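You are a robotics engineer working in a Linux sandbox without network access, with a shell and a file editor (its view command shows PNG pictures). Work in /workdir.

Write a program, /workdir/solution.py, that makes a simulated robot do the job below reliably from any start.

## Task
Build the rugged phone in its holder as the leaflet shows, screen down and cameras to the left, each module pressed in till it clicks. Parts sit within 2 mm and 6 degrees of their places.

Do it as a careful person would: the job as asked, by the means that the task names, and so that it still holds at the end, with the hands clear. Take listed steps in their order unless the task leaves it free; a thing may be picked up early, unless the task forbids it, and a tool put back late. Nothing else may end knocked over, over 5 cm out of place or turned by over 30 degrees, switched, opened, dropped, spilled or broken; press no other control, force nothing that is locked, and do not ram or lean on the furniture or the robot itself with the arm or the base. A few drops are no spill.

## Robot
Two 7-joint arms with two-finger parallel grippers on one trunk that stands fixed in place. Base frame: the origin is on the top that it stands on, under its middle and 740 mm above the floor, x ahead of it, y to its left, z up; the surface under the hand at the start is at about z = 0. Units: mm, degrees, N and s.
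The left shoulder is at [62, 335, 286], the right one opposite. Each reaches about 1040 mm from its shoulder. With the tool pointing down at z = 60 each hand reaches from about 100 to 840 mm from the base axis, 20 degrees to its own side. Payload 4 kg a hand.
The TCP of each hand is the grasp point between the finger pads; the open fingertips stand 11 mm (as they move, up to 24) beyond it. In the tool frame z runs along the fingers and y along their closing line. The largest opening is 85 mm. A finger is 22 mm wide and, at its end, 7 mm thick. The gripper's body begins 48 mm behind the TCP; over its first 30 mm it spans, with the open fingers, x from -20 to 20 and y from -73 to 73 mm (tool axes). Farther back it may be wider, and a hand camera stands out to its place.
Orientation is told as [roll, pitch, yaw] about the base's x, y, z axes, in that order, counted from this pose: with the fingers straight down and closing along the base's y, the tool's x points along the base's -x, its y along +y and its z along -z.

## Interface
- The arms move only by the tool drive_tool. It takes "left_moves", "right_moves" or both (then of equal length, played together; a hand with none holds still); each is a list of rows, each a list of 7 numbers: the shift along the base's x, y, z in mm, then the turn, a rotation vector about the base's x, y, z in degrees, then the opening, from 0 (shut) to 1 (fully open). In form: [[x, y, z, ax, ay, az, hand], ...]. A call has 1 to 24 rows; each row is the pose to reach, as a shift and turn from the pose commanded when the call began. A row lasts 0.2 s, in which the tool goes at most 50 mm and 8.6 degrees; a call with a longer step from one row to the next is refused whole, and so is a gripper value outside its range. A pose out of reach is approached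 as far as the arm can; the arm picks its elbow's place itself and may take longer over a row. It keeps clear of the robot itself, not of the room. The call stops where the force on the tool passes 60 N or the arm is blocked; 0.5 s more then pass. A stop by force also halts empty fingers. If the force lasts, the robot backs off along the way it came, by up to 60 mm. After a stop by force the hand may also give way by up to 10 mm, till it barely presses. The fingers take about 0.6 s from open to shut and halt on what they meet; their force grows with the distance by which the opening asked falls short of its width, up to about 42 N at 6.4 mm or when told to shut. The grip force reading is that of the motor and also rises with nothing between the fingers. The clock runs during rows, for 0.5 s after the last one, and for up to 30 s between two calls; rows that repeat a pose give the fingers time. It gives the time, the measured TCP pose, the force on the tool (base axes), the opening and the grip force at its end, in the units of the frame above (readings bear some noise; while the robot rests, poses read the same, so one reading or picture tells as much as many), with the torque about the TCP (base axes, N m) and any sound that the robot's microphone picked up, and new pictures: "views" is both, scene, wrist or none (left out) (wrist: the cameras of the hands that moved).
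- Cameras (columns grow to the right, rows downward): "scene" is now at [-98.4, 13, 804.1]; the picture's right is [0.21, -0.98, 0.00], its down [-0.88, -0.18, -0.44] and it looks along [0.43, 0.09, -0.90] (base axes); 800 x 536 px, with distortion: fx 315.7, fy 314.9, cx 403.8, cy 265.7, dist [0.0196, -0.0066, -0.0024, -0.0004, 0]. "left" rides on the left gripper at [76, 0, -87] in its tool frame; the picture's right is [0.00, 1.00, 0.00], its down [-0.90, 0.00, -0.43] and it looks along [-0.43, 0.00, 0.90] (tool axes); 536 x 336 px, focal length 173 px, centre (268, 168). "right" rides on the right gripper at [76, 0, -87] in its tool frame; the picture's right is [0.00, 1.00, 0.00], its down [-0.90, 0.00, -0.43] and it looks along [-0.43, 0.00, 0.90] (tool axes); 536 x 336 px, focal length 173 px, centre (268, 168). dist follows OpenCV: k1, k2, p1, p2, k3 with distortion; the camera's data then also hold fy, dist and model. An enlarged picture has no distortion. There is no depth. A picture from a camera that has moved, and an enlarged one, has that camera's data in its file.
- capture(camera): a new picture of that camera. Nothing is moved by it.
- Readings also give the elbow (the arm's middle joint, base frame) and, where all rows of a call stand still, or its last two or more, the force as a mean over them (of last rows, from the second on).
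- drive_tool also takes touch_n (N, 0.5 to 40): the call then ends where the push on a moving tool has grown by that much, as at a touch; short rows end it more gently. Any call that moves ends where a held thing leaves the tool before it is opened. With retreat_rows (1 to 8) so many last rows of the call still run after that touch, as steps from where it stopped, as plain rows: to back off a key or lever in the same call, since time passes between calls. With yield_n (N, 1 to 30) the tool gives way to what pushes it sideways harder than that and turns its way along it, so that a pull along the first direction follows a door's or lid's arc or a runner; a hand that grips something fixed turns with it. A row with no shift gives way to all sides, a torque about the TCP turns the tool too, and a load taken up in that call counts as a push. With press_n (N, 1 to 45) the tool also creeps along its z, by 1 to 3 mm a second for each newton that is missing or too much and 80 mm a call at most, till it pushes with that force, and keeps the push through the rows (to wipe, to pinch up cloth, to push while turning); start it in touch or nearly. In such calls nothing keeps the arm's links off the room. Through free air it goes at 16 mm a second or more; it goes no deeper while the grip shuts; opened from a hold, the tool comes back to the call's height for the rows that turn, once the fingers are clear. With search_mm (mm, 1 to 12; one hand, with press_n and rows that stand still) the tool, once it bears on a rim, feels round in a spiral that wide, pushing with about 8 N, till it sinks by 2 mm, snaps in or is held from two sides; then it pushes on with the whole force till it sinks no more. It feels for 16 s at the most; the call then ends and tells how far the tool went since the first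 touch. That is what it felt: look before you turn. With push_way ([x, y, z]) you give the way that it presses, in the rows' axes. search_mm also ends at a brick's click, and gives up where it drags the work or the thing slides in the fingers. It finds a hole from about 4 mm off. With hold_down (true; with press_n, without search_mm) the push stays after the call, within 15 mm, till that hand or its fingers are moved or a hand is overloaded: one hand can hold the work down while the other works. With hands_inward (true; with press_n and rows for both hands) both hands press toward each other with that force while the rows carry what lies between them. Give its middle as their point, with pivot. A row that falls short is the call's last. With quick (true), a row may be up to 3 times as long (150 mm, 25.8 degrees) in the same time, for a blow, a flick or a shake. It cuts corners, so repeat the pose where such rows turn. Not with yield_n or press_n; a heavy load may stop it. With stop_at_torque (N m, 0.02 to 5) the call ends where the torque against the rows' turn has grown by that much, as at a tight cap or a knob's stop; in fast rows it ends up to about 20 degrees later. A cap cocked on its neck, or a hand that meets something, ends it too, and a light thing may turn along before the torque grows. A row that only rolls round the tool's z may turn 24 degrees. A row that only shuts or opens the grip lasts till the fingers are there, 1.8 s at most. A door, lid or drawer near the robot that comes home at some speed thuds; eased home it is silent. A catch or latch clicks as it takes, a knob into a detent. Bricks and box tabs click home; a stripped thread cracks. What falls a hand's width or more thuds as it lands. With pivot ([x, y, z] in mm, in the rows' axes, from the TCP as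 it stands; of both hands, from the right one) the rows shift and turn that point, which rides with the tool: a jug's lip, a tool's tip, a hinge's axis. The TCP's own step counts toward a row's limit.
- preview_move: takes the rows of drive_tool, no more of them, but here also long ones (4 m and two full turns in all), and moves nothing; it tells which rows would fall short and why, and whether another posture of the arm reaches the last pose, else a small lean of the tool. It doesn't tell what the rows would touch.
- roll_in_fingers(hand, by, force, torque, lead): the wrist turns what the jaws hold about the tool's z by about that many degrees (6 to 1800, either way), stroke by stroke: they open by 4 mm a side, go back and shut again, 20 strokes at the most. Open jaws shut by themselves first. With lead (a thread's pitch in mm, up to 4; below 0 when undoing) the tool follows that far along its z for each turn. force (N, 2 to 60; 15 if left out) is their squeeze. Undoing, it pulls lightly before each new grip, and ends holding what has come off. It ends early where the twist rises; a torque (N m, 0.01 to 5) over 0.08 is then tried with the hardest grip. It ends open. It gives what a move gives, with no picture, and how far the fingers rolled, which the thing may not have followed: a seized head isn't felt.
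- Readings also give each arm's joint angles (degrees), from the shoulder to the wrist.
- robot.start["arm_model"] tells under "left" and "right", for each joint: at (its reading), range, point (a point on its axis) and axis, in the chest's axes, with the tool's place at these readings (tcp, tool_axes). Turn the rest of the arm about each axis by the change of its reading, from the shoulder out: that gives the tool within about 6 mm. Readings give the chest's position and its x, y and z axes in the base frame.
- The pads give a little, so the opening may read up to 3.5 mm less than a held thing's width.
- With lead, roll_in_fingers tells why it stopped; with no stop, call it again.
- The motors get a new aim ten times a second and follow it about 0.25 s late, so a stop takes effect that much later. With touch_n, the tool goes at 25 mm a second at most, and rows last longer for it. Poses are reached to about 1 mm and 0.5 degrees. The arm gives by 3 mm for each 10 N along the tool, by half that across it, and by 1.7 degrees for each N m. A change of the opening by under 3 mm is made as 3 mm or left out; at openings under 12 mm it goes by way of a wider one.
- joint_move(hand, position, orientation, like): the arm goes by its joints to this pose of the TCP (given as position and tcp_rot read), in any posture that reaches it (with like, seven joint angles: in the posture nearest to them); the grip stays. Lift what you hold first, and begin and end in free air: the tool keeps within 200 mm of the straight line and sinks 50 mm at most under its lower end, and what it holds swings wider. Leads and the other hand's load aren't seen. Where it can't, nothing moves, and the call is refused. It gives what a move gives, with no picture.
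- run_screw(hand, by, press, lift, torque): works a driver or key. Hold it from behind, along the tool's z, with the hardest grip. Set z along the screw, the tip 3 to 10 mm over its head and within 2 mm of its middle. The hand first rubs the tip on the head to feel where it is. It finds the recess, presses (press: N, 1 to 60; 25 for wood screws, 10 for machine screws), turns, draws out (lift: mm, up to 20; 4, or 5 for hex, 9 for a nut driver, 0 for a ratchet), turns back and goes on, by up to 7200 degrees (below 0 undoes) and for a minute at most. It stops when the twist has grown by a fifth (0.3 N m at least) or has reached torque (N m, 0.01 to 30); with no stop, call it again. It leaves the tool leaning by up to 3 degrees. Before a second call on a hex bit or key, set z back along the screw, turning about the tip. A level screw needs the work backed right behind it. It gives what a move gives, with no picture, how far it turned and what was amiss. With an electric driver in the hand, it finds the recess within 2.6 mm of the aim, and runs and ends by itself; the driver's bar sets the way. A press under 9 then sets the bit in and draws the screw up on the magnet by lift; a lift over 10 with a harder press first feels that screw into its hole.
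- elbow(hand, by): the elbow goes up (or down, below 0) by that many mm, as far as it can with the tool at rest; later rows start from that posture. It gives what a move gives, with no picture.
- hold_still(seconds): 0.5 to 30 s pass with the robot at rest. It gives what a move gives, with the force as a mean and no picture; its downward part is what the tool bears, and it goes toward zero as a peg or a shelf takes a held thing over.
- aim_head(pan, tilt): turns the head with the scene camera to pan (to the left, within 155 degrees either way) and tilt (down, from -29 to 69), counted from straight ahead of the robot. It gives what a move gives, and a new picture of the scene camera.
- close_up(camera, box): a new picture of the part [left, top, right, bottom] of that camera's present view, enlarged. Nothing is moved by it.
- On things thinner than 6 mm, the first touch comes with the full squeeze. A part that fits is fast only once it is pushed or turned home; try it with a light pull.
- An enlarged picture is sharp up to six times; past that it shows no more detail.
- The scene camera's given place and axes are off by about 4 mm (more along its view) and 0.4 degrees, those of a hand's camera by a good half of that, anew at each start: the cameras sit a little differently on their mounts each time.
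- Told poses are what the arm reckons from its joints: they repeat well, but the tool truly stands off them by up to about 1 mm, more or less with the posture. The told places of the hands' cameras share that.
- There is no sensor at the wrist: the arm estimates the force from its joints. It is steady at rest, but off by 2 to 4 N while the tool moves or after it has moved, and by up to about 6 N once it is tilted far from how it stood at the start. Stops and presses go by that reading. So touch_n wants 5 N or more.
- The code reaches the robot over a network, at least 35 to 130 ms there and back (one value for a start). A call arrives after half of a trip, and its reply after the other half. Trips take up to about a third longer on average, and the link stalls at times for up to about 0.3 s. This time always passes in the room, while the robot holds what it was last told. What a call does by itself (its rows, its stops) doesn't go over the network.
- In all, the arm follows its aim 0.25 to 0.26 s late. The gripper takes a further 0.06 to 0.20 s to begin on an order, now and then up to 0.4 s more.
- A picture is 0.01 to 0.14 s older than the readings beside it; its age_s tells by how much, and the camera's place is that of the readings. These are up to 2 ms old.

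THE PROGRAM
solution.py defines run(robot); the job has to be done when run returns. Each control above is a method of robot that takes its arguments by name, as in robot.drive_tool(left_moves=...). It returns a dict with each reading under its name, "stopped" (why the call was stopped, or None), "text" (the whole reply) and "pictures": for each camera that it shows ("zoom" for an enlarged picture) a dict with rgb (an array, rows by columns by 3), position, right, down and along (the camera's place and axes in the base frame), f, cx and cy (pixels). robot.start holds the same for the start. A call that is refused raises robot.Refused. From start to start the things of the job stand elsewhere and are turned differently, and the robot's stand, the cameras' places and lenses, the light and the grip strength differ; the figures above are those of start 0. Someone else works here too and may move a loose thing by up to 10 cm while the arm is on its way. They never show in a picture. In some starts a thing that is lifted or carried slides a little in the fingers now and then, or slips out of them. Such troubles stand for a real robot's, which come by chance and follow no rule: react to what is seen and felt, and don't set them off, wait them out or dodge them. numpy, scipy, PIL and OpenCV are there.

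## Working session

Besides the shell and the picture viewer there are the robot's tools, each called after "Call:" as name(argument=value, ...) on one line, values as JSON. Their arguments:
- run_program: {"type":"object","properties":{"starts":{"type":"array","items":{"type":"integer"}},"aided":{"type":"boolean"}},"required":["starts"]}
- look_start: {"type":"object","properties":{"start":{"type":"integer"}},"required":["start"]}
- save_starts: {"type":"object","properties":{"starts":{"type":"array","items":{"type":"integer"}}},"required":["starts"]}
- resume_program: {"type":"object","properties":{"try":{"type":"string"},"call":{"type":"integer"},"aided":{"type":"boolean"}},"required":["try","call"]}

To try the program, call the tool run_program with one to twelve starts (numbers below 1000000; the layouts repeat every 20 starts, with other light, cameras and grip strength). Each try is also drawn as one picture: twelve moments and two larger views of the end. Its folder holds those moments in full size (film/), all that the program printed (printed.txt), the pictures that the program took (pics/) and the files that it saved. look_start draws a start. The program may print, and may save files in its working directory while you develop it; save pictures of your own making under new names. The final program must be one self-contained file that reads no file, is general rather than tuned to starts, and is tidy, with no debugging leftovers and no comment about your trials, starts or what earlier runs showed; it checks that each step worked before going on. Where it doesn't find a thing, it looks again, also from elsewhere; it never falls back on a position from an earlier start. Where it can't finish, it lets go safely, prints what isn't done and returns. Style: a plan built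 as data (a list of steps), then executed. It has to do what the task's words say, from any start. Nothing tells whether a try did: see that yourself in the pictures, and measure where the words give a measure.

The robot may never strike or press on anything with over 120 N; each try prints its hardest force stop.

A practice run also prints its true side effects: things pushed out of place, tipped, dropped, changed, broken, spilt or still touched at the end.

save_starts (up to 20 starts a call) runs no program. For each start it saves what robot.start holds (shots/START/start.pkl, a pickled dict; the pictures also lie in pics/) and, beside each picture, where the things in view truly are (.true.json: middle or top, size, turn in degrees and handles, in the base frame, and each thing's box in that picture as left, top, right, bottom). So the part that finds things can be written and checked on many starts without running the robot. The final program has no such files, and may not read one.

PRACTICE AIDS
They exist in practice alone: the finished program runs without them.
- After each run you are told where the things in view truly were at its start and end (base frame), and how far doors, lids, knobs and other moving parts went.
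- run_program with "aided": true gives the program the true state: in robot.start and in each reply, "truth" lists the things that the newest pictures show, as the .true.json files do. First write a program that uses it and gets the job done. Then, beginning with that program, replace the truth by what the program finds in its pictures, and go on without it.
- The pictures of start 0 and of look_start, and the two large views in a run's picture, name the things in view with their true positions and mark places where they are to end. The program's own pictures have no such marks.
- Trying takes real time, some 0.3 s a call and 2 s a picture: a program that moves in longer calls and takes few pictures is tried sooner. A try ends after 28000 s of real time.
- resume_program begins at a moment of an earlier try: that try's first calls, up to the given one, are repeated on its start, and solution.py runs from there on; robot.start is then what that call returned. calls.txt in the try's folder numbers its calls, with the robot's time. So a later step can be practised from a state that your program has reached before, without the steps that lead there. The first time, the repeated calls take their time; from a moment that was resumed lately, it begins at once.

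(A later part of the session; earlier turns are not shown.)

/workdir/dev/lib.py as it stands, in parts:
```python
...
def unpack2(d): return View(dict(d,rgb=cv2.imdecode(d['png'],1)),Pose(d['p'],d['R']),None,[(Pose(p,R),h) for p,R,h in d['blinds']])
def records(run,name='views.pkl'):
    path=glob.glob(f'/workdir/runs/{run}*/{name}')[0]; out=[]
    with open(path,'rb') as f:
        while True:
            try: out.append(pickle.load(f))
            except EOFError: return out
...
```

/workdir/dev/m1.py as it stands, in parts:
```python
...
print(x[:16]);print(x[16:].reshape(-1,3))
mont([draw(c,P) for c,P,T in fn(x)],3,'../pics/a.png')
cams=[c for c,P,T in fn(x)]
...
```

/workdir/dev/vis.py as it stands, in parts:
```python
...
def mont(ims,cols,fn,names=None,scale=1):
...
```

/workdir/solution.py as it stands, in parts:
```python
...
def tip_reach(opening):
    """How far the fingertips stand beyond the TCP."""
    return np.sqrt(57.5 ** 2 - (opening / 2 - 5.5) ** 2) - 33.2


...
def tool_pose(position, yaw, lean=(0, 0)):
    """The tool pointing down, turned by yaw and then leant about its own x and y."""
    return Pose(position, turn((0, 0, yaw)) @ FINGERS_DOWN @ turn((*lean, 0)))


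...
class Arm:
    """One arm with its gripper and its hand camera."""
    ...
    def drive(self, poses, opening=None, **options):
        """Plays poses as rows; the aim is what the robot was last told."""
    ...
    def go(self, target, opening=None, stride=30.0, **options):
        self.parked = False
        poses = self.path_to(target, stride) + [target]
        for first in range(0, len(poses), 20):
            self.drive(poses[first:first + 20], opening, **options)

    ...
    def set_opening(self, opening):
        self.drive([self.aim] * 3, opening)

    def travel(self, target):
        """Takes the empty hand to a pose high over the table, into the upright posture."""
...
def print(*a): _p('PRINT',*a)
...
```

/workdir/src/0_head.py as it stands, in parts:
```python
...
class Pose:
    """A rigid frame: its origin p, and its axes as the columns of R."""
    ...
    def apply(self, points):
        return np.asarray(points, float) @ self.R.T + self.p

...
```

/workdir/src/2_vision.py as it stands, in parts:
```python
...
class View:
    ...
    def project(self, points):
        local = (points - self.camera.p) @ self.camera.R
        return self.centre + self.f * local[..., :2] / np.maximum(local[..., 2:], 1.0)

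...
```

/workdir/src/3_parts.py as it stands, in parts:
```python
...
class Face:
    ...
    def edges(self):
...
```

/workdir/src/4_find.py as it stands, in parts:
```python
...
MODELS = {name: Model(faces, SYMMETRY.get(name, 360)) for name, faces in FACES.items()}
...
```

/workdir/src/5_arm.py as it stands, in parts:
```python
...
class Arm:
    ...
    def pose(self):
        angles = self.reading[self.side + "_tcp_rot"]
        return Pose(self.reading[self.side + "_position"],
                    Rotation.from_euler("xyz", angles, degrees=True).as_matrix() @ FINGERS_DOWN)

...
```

View /workdir/pics/a.png

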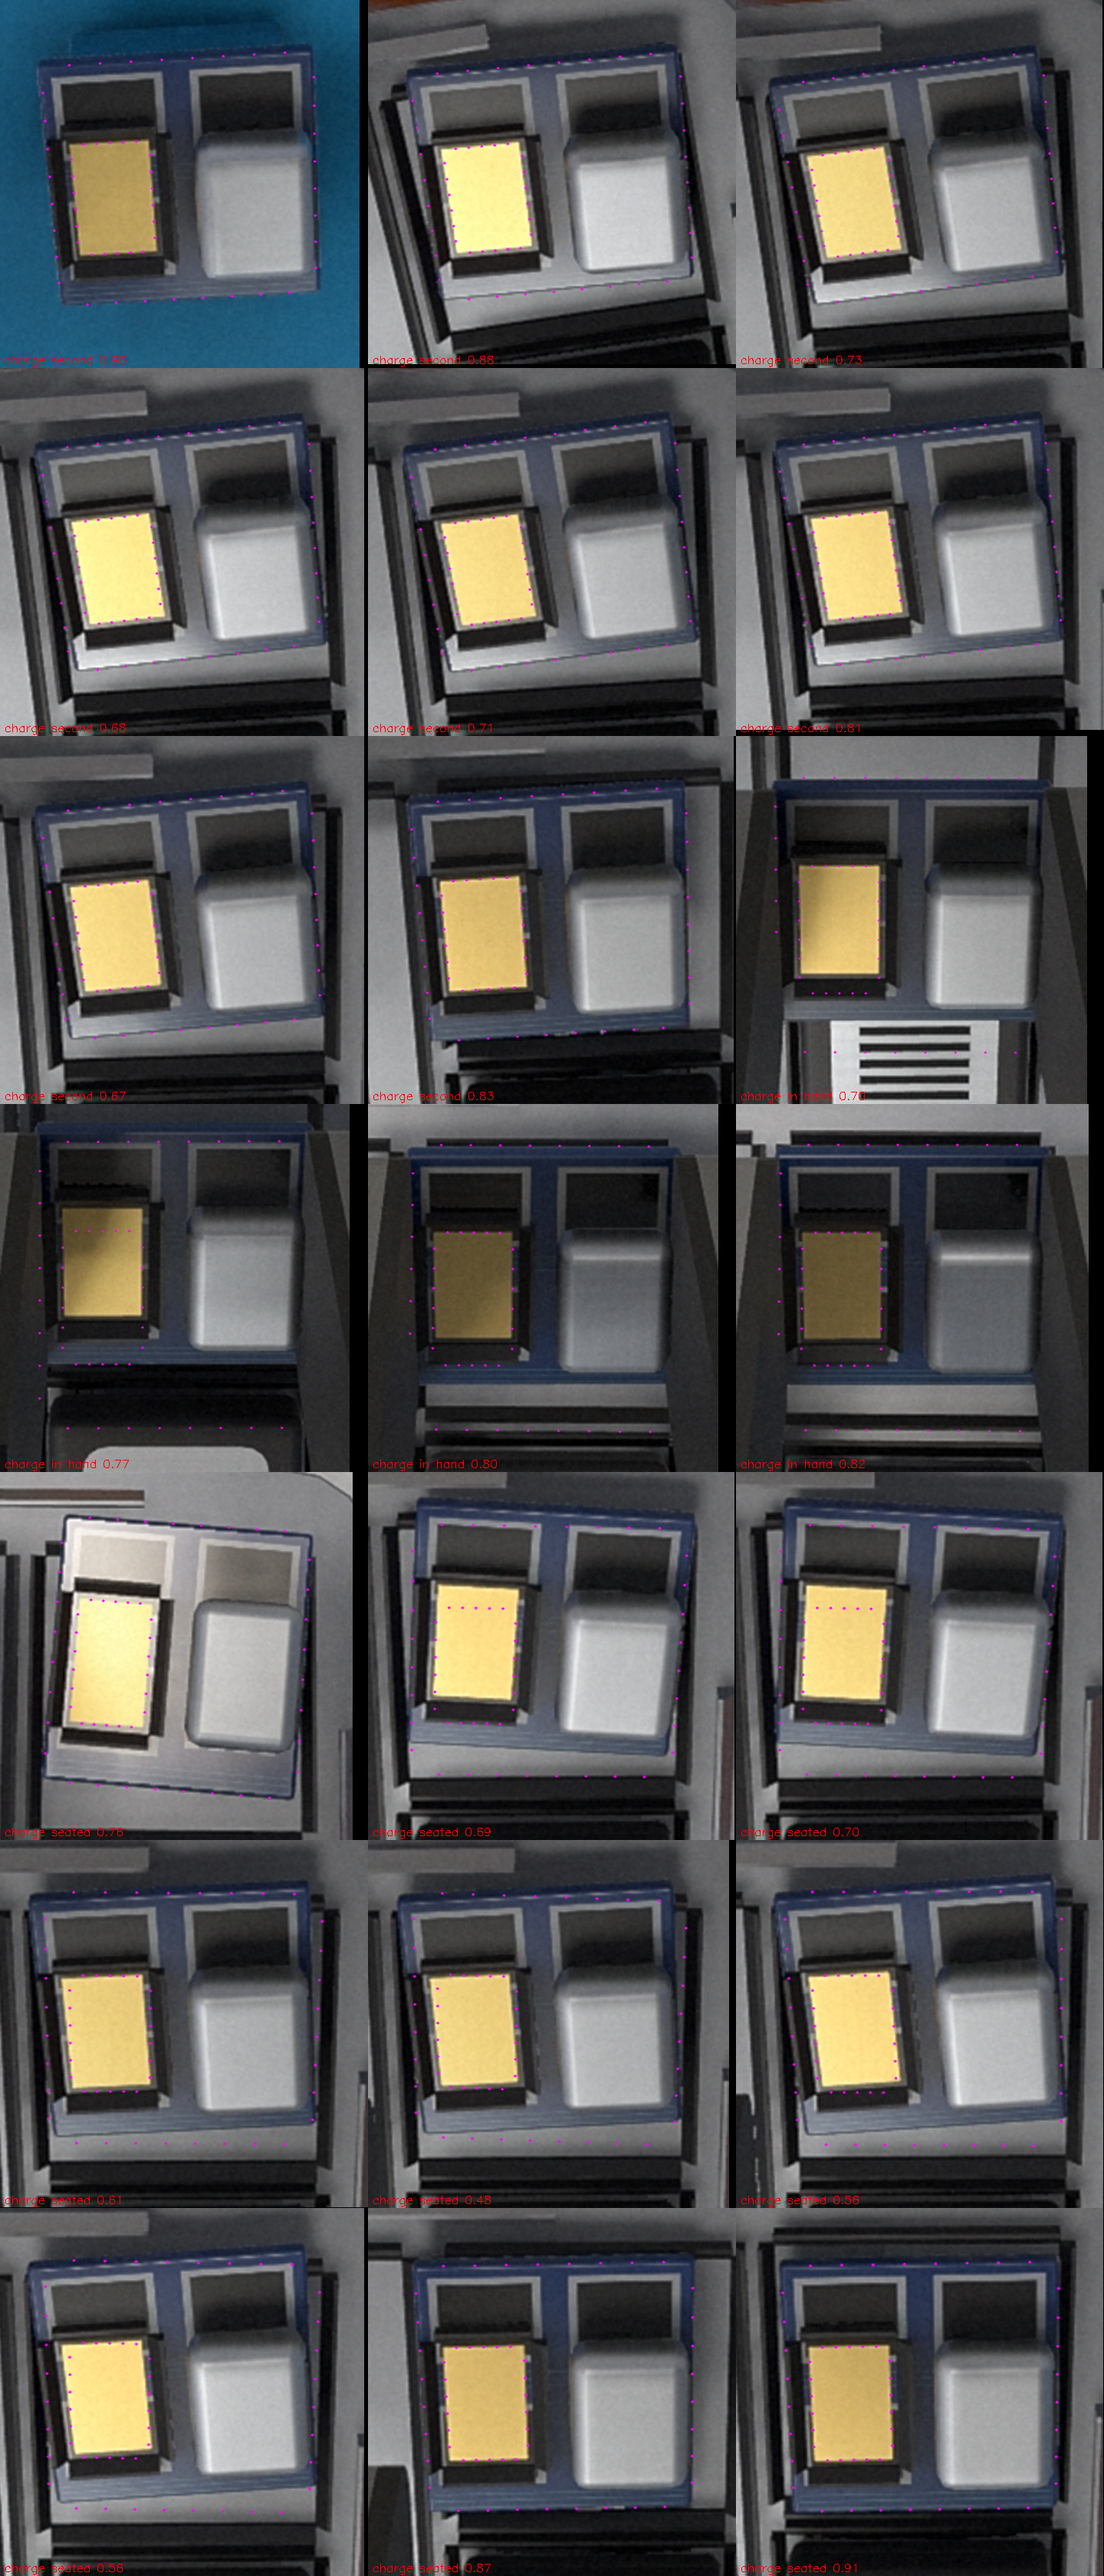

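```bash
cd /workdir/dev && cat vis.py | head -50; cat > rect.py <<'E'
"""rect.py RUN part:tag:index:z:reach ... rectified with mm grid"""
from lib import *
ims=[];names=[]
for spec in sys.argv[1:]:
    run,part,tag,k,z,reach=spec.split(':'); z=float(z); reach=float(reach)
    r=[r for r in records(run) if r['part']==part and r['tag']==tag][int(k)]
    v=unpack2(r['views'][-1]); pose=Pose(r['p'],r['R']); N=720; s=2*reach/N
    g=(np.arange(N)+.5)*s-reach
    P=np.stack(np.broadcast_arrays(g[None],-g[:,None],z),-1)
    q=(v.project(pose.apply(P))-.5).astype(np.float32)
    im=cv2.remap(v.rgb,q[...,0],q[...,1],cv2.INTER_CUBIC)
    im=np.clip(255*(im/255.)**.7,0,255).astype(np.uint8)
    st=2 if reach<16 else 5
    for t in range(-int(reach//st)*st,int(reach)+1,st):
        c=int((t+reach)/s); cv2.line(im,(c,0),(c,8),(255,0,0)); cv2.putText(im,str(t),(c-6,22),0,.4,(255,0,0)); cv2.line(im,(0,N-c),(8,N-c),(255,0,0)); cv2.putText(im,str(t),(10,N-c+4),0,.4,(255,0,0))
    for p in MODELS[part].edges[0]:
        if abs(p[2]-z)<.5: cv2.circle(im,(int((p[0]+reach)/s),int((reach-p[1])/s)),2,(255,0,255),-1)
    ims.append(im); names.append(spec)
mont(ims,2,'../pics/a.png',names)
E
python rect.py 017_start3:charge:second:0:2:13 015_start15:charge:second:0:2:13 017_start3:board:second:0:2:28 017_start3:cell:second:0:6:28
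```

```text
import numpy as np, cv2, json
def load(path):
    d=json.load(open(path.replace('.png','.json')))
    for k in ['position','right','down','along']: d[k]=np.array(d[k],float)
    d['rgb']=cv2.imread(path)[:,:,::-1].copy(); return d
def proj(pic,P):
    d=np.asarray(P,float)-pic['position']; z=d@pic['along']
    x=(d@pic['right'])/z; y=(d@pic['down'])/z
    if 'dist' in pic:
        k1,k2,p1,p2,k3=pic['dist']; r2=x*x+y*y; k=1+k1*r2+k2*r2*r2+k3*r2**3
        x,y=x*k+2*p1*x*y+p2*(r2+2*x*x), y*k+p1*(r2+2*y*y)+2*p2*x*y
    return np.stack([pic['cx']+pic['f']*x, pic['cy']+pic.get('fy',pic['f'])*y],-1)
def ortho(pic,c,yaw,z,w,h,res=0.1):
    a=np.radians(yaw); u=np.array([np.cos(a),np.sin(a),0]); v=np.array([-np.sin(a),np.cos(a),0])
    xs=(np.arange(int(w/res))+.5)*res-w/2; ys=h/2-(np.arange(int(h/res))+.5)*res
    P=np.array([c[0],c[1],z])+xs[None,:,None]*u+ys[:,None,None]*v
    q=proj(pic,P).astype(np.float32)-0.5
    return cv2.remap(pic['rgb'],q[...,0],q[...,1],cv2.INTER_CUBIC)
def grid(im,res,step=10):
    im=im.copy(); H,W=im.shape[:2]
    for k in range(-30,31):
        x=int(W/2+k*step/res); y=int(H/2-k*step/res)
        if 0<=x<W: cv2.line(im,(x,0),(x,8),(255,0,0),1); cv2.putText(im,str(k*step),(x+2,18),0,0.4,(255,0,0))
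        if 0<=y<H: cv2.line(im,(0,y),(8,y),(255,0,0),1); cv2.putText(im,str(k*step),(10,y+4),0,0.4,(255,0,0))
    return im
def save(path,im): cv2.imwrite(path,np.ascontiguousarray(im[:,:,::-1]))
import pickle
def mont(ims,cols,fn,names=None,scale=1):
    o=[]
    H=max(i.shape[0] for i in ims);W=max(i.shape[1] for i in ims)
    for k,im in enumerate(ims):
        b=np.zeros((H,W,3),np.uint8); b[:im.shape[0],:im.shape[1]]=im if im.ndim==3 else im[...,None]
        if scale!=1: b=cv2.resize(b,None,fx=scale,fy=scale,interpolation=cv2.INTER_AREA if scale<1 else cv2.INTER_CUBIC)
        if names: cv2.putText(b,str(names[k]),(5,b.shape[0]-6),0,0.5,(255,0,0))
        o.append(b)
    while len(o)%cols: o.append(o[0]*0)
    save(fn,np.vstack([np.hstack(o[i:i+cols]) for i in range(0,len(o),cols)]))
```

View /workdir/pics/a.png

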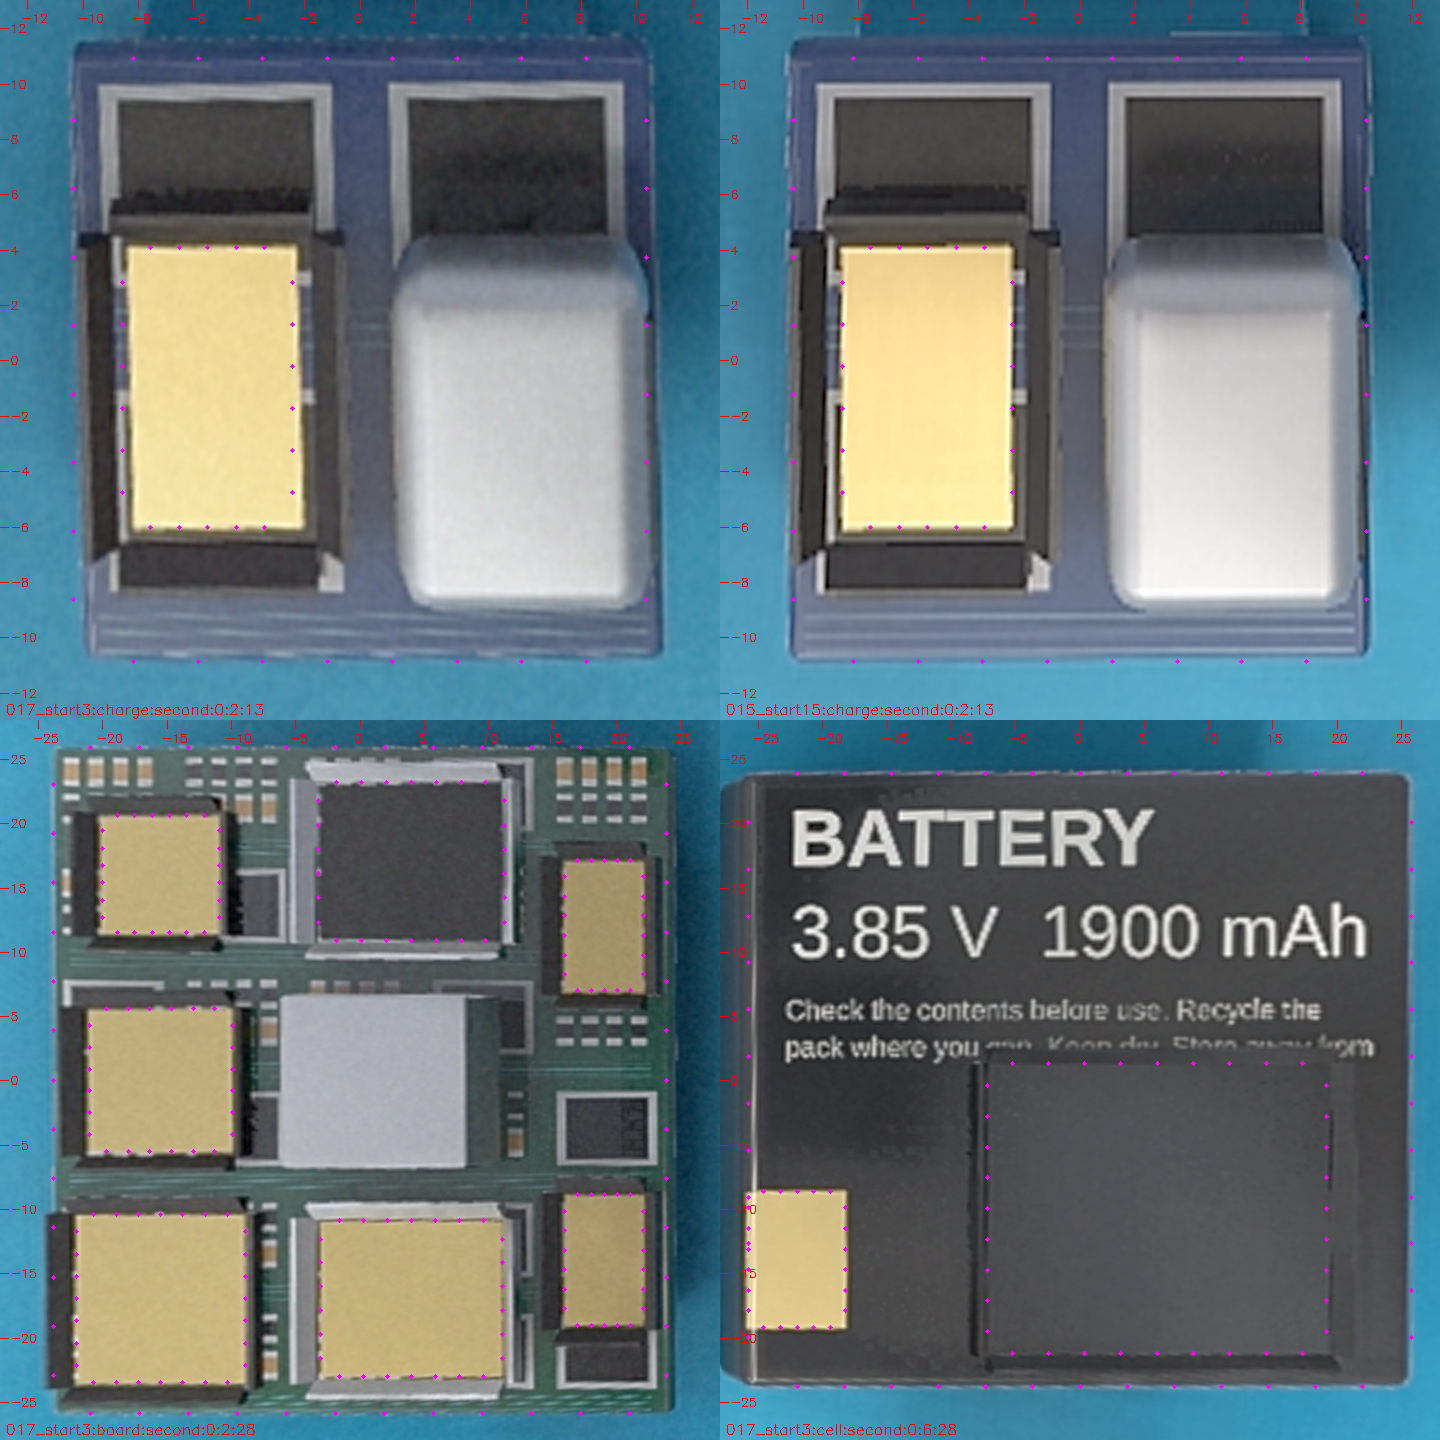

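```bash
cd /workdir && cp -r src src_ctx4 && cat src/0_head.py src/[2-6]_*.py > solution.py && cat >> solution.py <<'E'
def run(robot):
    print([ (s, robot.start['arm_model'][s]['axis'], robot.start['arm_model'][s]['at']) for s in ('right',)])
    arm=Arm(robot,'left')
    arm.travel(tool_pose((350,450,150),90)); arm.set_opening(10)
    def at(z,p):
        return tool_pose((350,450,z),90,(0,p)) @ Pose((0,0,-tip_reach(10)))
    for p in (0,15,30,45,55,60,65,70,0,-30,-40,-45):
        try:
            arm.go(at(45,p)); arm.go(at(25,p)); arm.drive([at(25,p)]*3); f0=arm.push
            out=[]
            z=22 if abs(p)>55 or p<-35 else 12
            while z>-6:
                arm.drive([at(z,p)]*3); tip=arm.pose.apply((0,0,tip_reach(10)))
                out.append((round(tip[2],1),round(arm.push-f0)))
                if arm.push-f0>8: break
                z-=2
            print(p,out[-4:],np.round(arm.reading['left_joint angles']),np.round(arm.reading['left_ft_torque'],2))
            arm.go(at(45,p))
        except Trouble as t: print(p,t,arm.reading['text'][-200:])
E
```

```text
(no output)
```

Call:
run_program(starts=[0])

```text
start 0: the program ran to its end; ended at 170 s after 144 calls; force stops 0; side effects: none; picture: runs/021_start0/film.png
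truly, at the start (base frame, mm): screen frame middle [247.0, -41.0, 16.0], turned -91.0 degrees; antenna block middle [302.0, 216.0, 16.0], turned -111.0 degrees; main board middle [304.0, -188.0, 16.0], turned -88.0 degrees; charge board middle [314.0, 267.0, 16.0], turned -99.0 degrees; loudspeaker middle [157.0, 144.0, 16.0], turned -102.0 degrees; copper shield middle [290.0, 165.0, 15.0], turned -106.0 degrees; card module middle [169.0, 195.0, 15.0], turned -98.0 degrees; large camera middle [241.0, 231.0, 17.0], turned -105.0 degrees; medium camera middle [193.0, 296.0, 16.0], turned -111.0 degrees; small camera middle [277.0, 115.0, 16.0], turned -103.0 degrees; phone cell middle [220.0, -189.0, 17.0], turned -90.0 degrees; charging coil middle [218.0, -265.0, 14.0], turned -87.0 degrees; red power link middle [228.0, 174.0, 17.0], turned -104.0 degrees; orange bridge ribbon middle [298.0, -292.0, 17.0], turned -91.0 degrees; green back cover middle [460.0, -107.0, 7.0], turned -91.0 degrees; camera window middle [233.0, -327.0, 15.0], turned -85.0 degrees
truly, at the end (base frame, mm): screen frame middle [247.0, -41.0, 16.0], turned -91.0 degrees; antenna block middle [302.0, 216.0, 16.0], turned -111.0 degrees; main board middle [304.0, -188.0, 16.0], turned -88.0 degrees; charge board middle [314.0, 267.0, 16.0], turned -99.0 degrees; loudspeaker middle [157.0, 144.0, 16.0], turned -102.0 degrees; copper shield middle [290.0, 165.0, 15.0], turned -106.0 degrees; card module middle [169.0, 195.0, 15.0], turned -98.0 degrees; large camera middle [241.0, 231.0, 17.0], turned -105.0 degrees; medium camera middle [193.0, 296.0, 16.0], turned -111.0 degrees; small camera middle [277.0, 115.0, 16.0], turned -103.0 degrees; phone cell middle [220.0, -189.0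, 17.0], turned -90.0 degrees; charging coil middle [218.0, -265.0, 14.0], turned -87.0 degrees; red power link middle [228.0, 174.0, 17.0], turned -104.0 degrees; orange bridge ribbon middle [298.0, -292.0, 17.0], turned -91.0 degrees; green back cover middle [460.0, -107.0, 7.0], turned -91.0 degrees; camera window middle [233.0, -327.0, 15.0], turned -85.0 degrees
[('right', [[0.0, 0.0, 1.0], [0.6218, 0.7832, 0.0], [-0.4772, 0.3788, -0.793], [-0.5214, 0.6043, 0.6025], [-0.7141, -0.6955, 0.0796], [-0.6976, 0.7165, 0.0016], [0.0018, -0.0006, 1.0]], [-38.45, 37.54, -81.43, 89.19, 37.09, 85.49, 135.73])]
0 [(np.float64(2.1), -1), (np.float64(0.1), 0), (np.float64(0.0), 5), (np.float64(0.0), 10)] [-23.  33.  -1. 131.   2.  15. 111.] [-0.15  0.21  0.09]
15 [(np.float64(5.8), 2), (np.float64(3.8), 1), (np.float64(2.8), 4), (np.float64(2.8), 9)] [-45.  38. -13. 124.  -9.  28. 132.] [-0.28  0.18  0.02]
30 [(np.float64(8.1), 1), (np.float64(6.0), 1), (np.float64(5.5), 5), (np.float64(5.2), 9)] [-57.  46. -18. 114. -13.  43. 144.] [0.12 0.04 0.16]
45 [(np.float64(10.0), 0), (np.float64(7.7), -1), (np.float64(7.6), 3), (np.float64(7.6), 8)] [-64.  56. -19. 103. -15.  58. 150.] [-0.23  0.14  0.32]
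55 [(np.float64(10.0), 0), (np.float64(8.8), 2), (np.float64(8.9), 7), (np.float64(8.8), 11)] [-66.  64. -20.  96. -16.  69. 152.] [-0.3   0.14  0.2 ]
60 [(np.float64(10.0), -1), (np.float64(9.5), 3), (np.float64(9.4), 7), (np.float64(9.5), 12)] [-67.  68. -20.  92. -16.  73. 152.] [-0.11  0.    0.48]
65 [(np.float64(12.1), -1), (np.float64(10.2), 0), (np.float64(9.9), 3), (np.float64(9.9), 8)] [-68.  71. -20.  88. -16.  78. 153.] [-0.2   0.11  0.4 ]
70 [(np.float64(14.0), 1), (np.float64(12.5), 3), (np.float64(11.5), 6), (np.float64(10.6), 9)] [-68.  74. -20.  86. -17.  82. 153.] [0.83 0.14 0.34]
0 [(np.float64(2.0), -1), (np.float64(0.1), -2), (np.float64(0.0), 3), (np.float64(0.0), 9)] [-23.  33.  -0. 131.   0.  15. 113.] [-0.35  0.25  0.12]
-30 [(np.float64(7.9), 0), (np.float64(6.0), -1), (np.float64(5.5), 4), (np.float64(5.6), 9)] [ 37.  46.  40. 137.  17.   9.  66.] [-0.14  0.1   0.07]
-40 [(np.float64(9.8), -1), (np.float64(8.0), -1), (np.float64(6.8), 3), (np.float64(6.8), 8)] [ 49.  55.  44. 135.  17.  13.  57.] [0.19 0.15 0.21]
-45 [(np.float64(10.2), 1), (np.float64(8.2), 1), (np.float64(7.8), 7), (np.float64(7.8), 13)] [ 54.  60.  45. 133.  14.  17.  55.] [0.3  0.18 0.32]
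```

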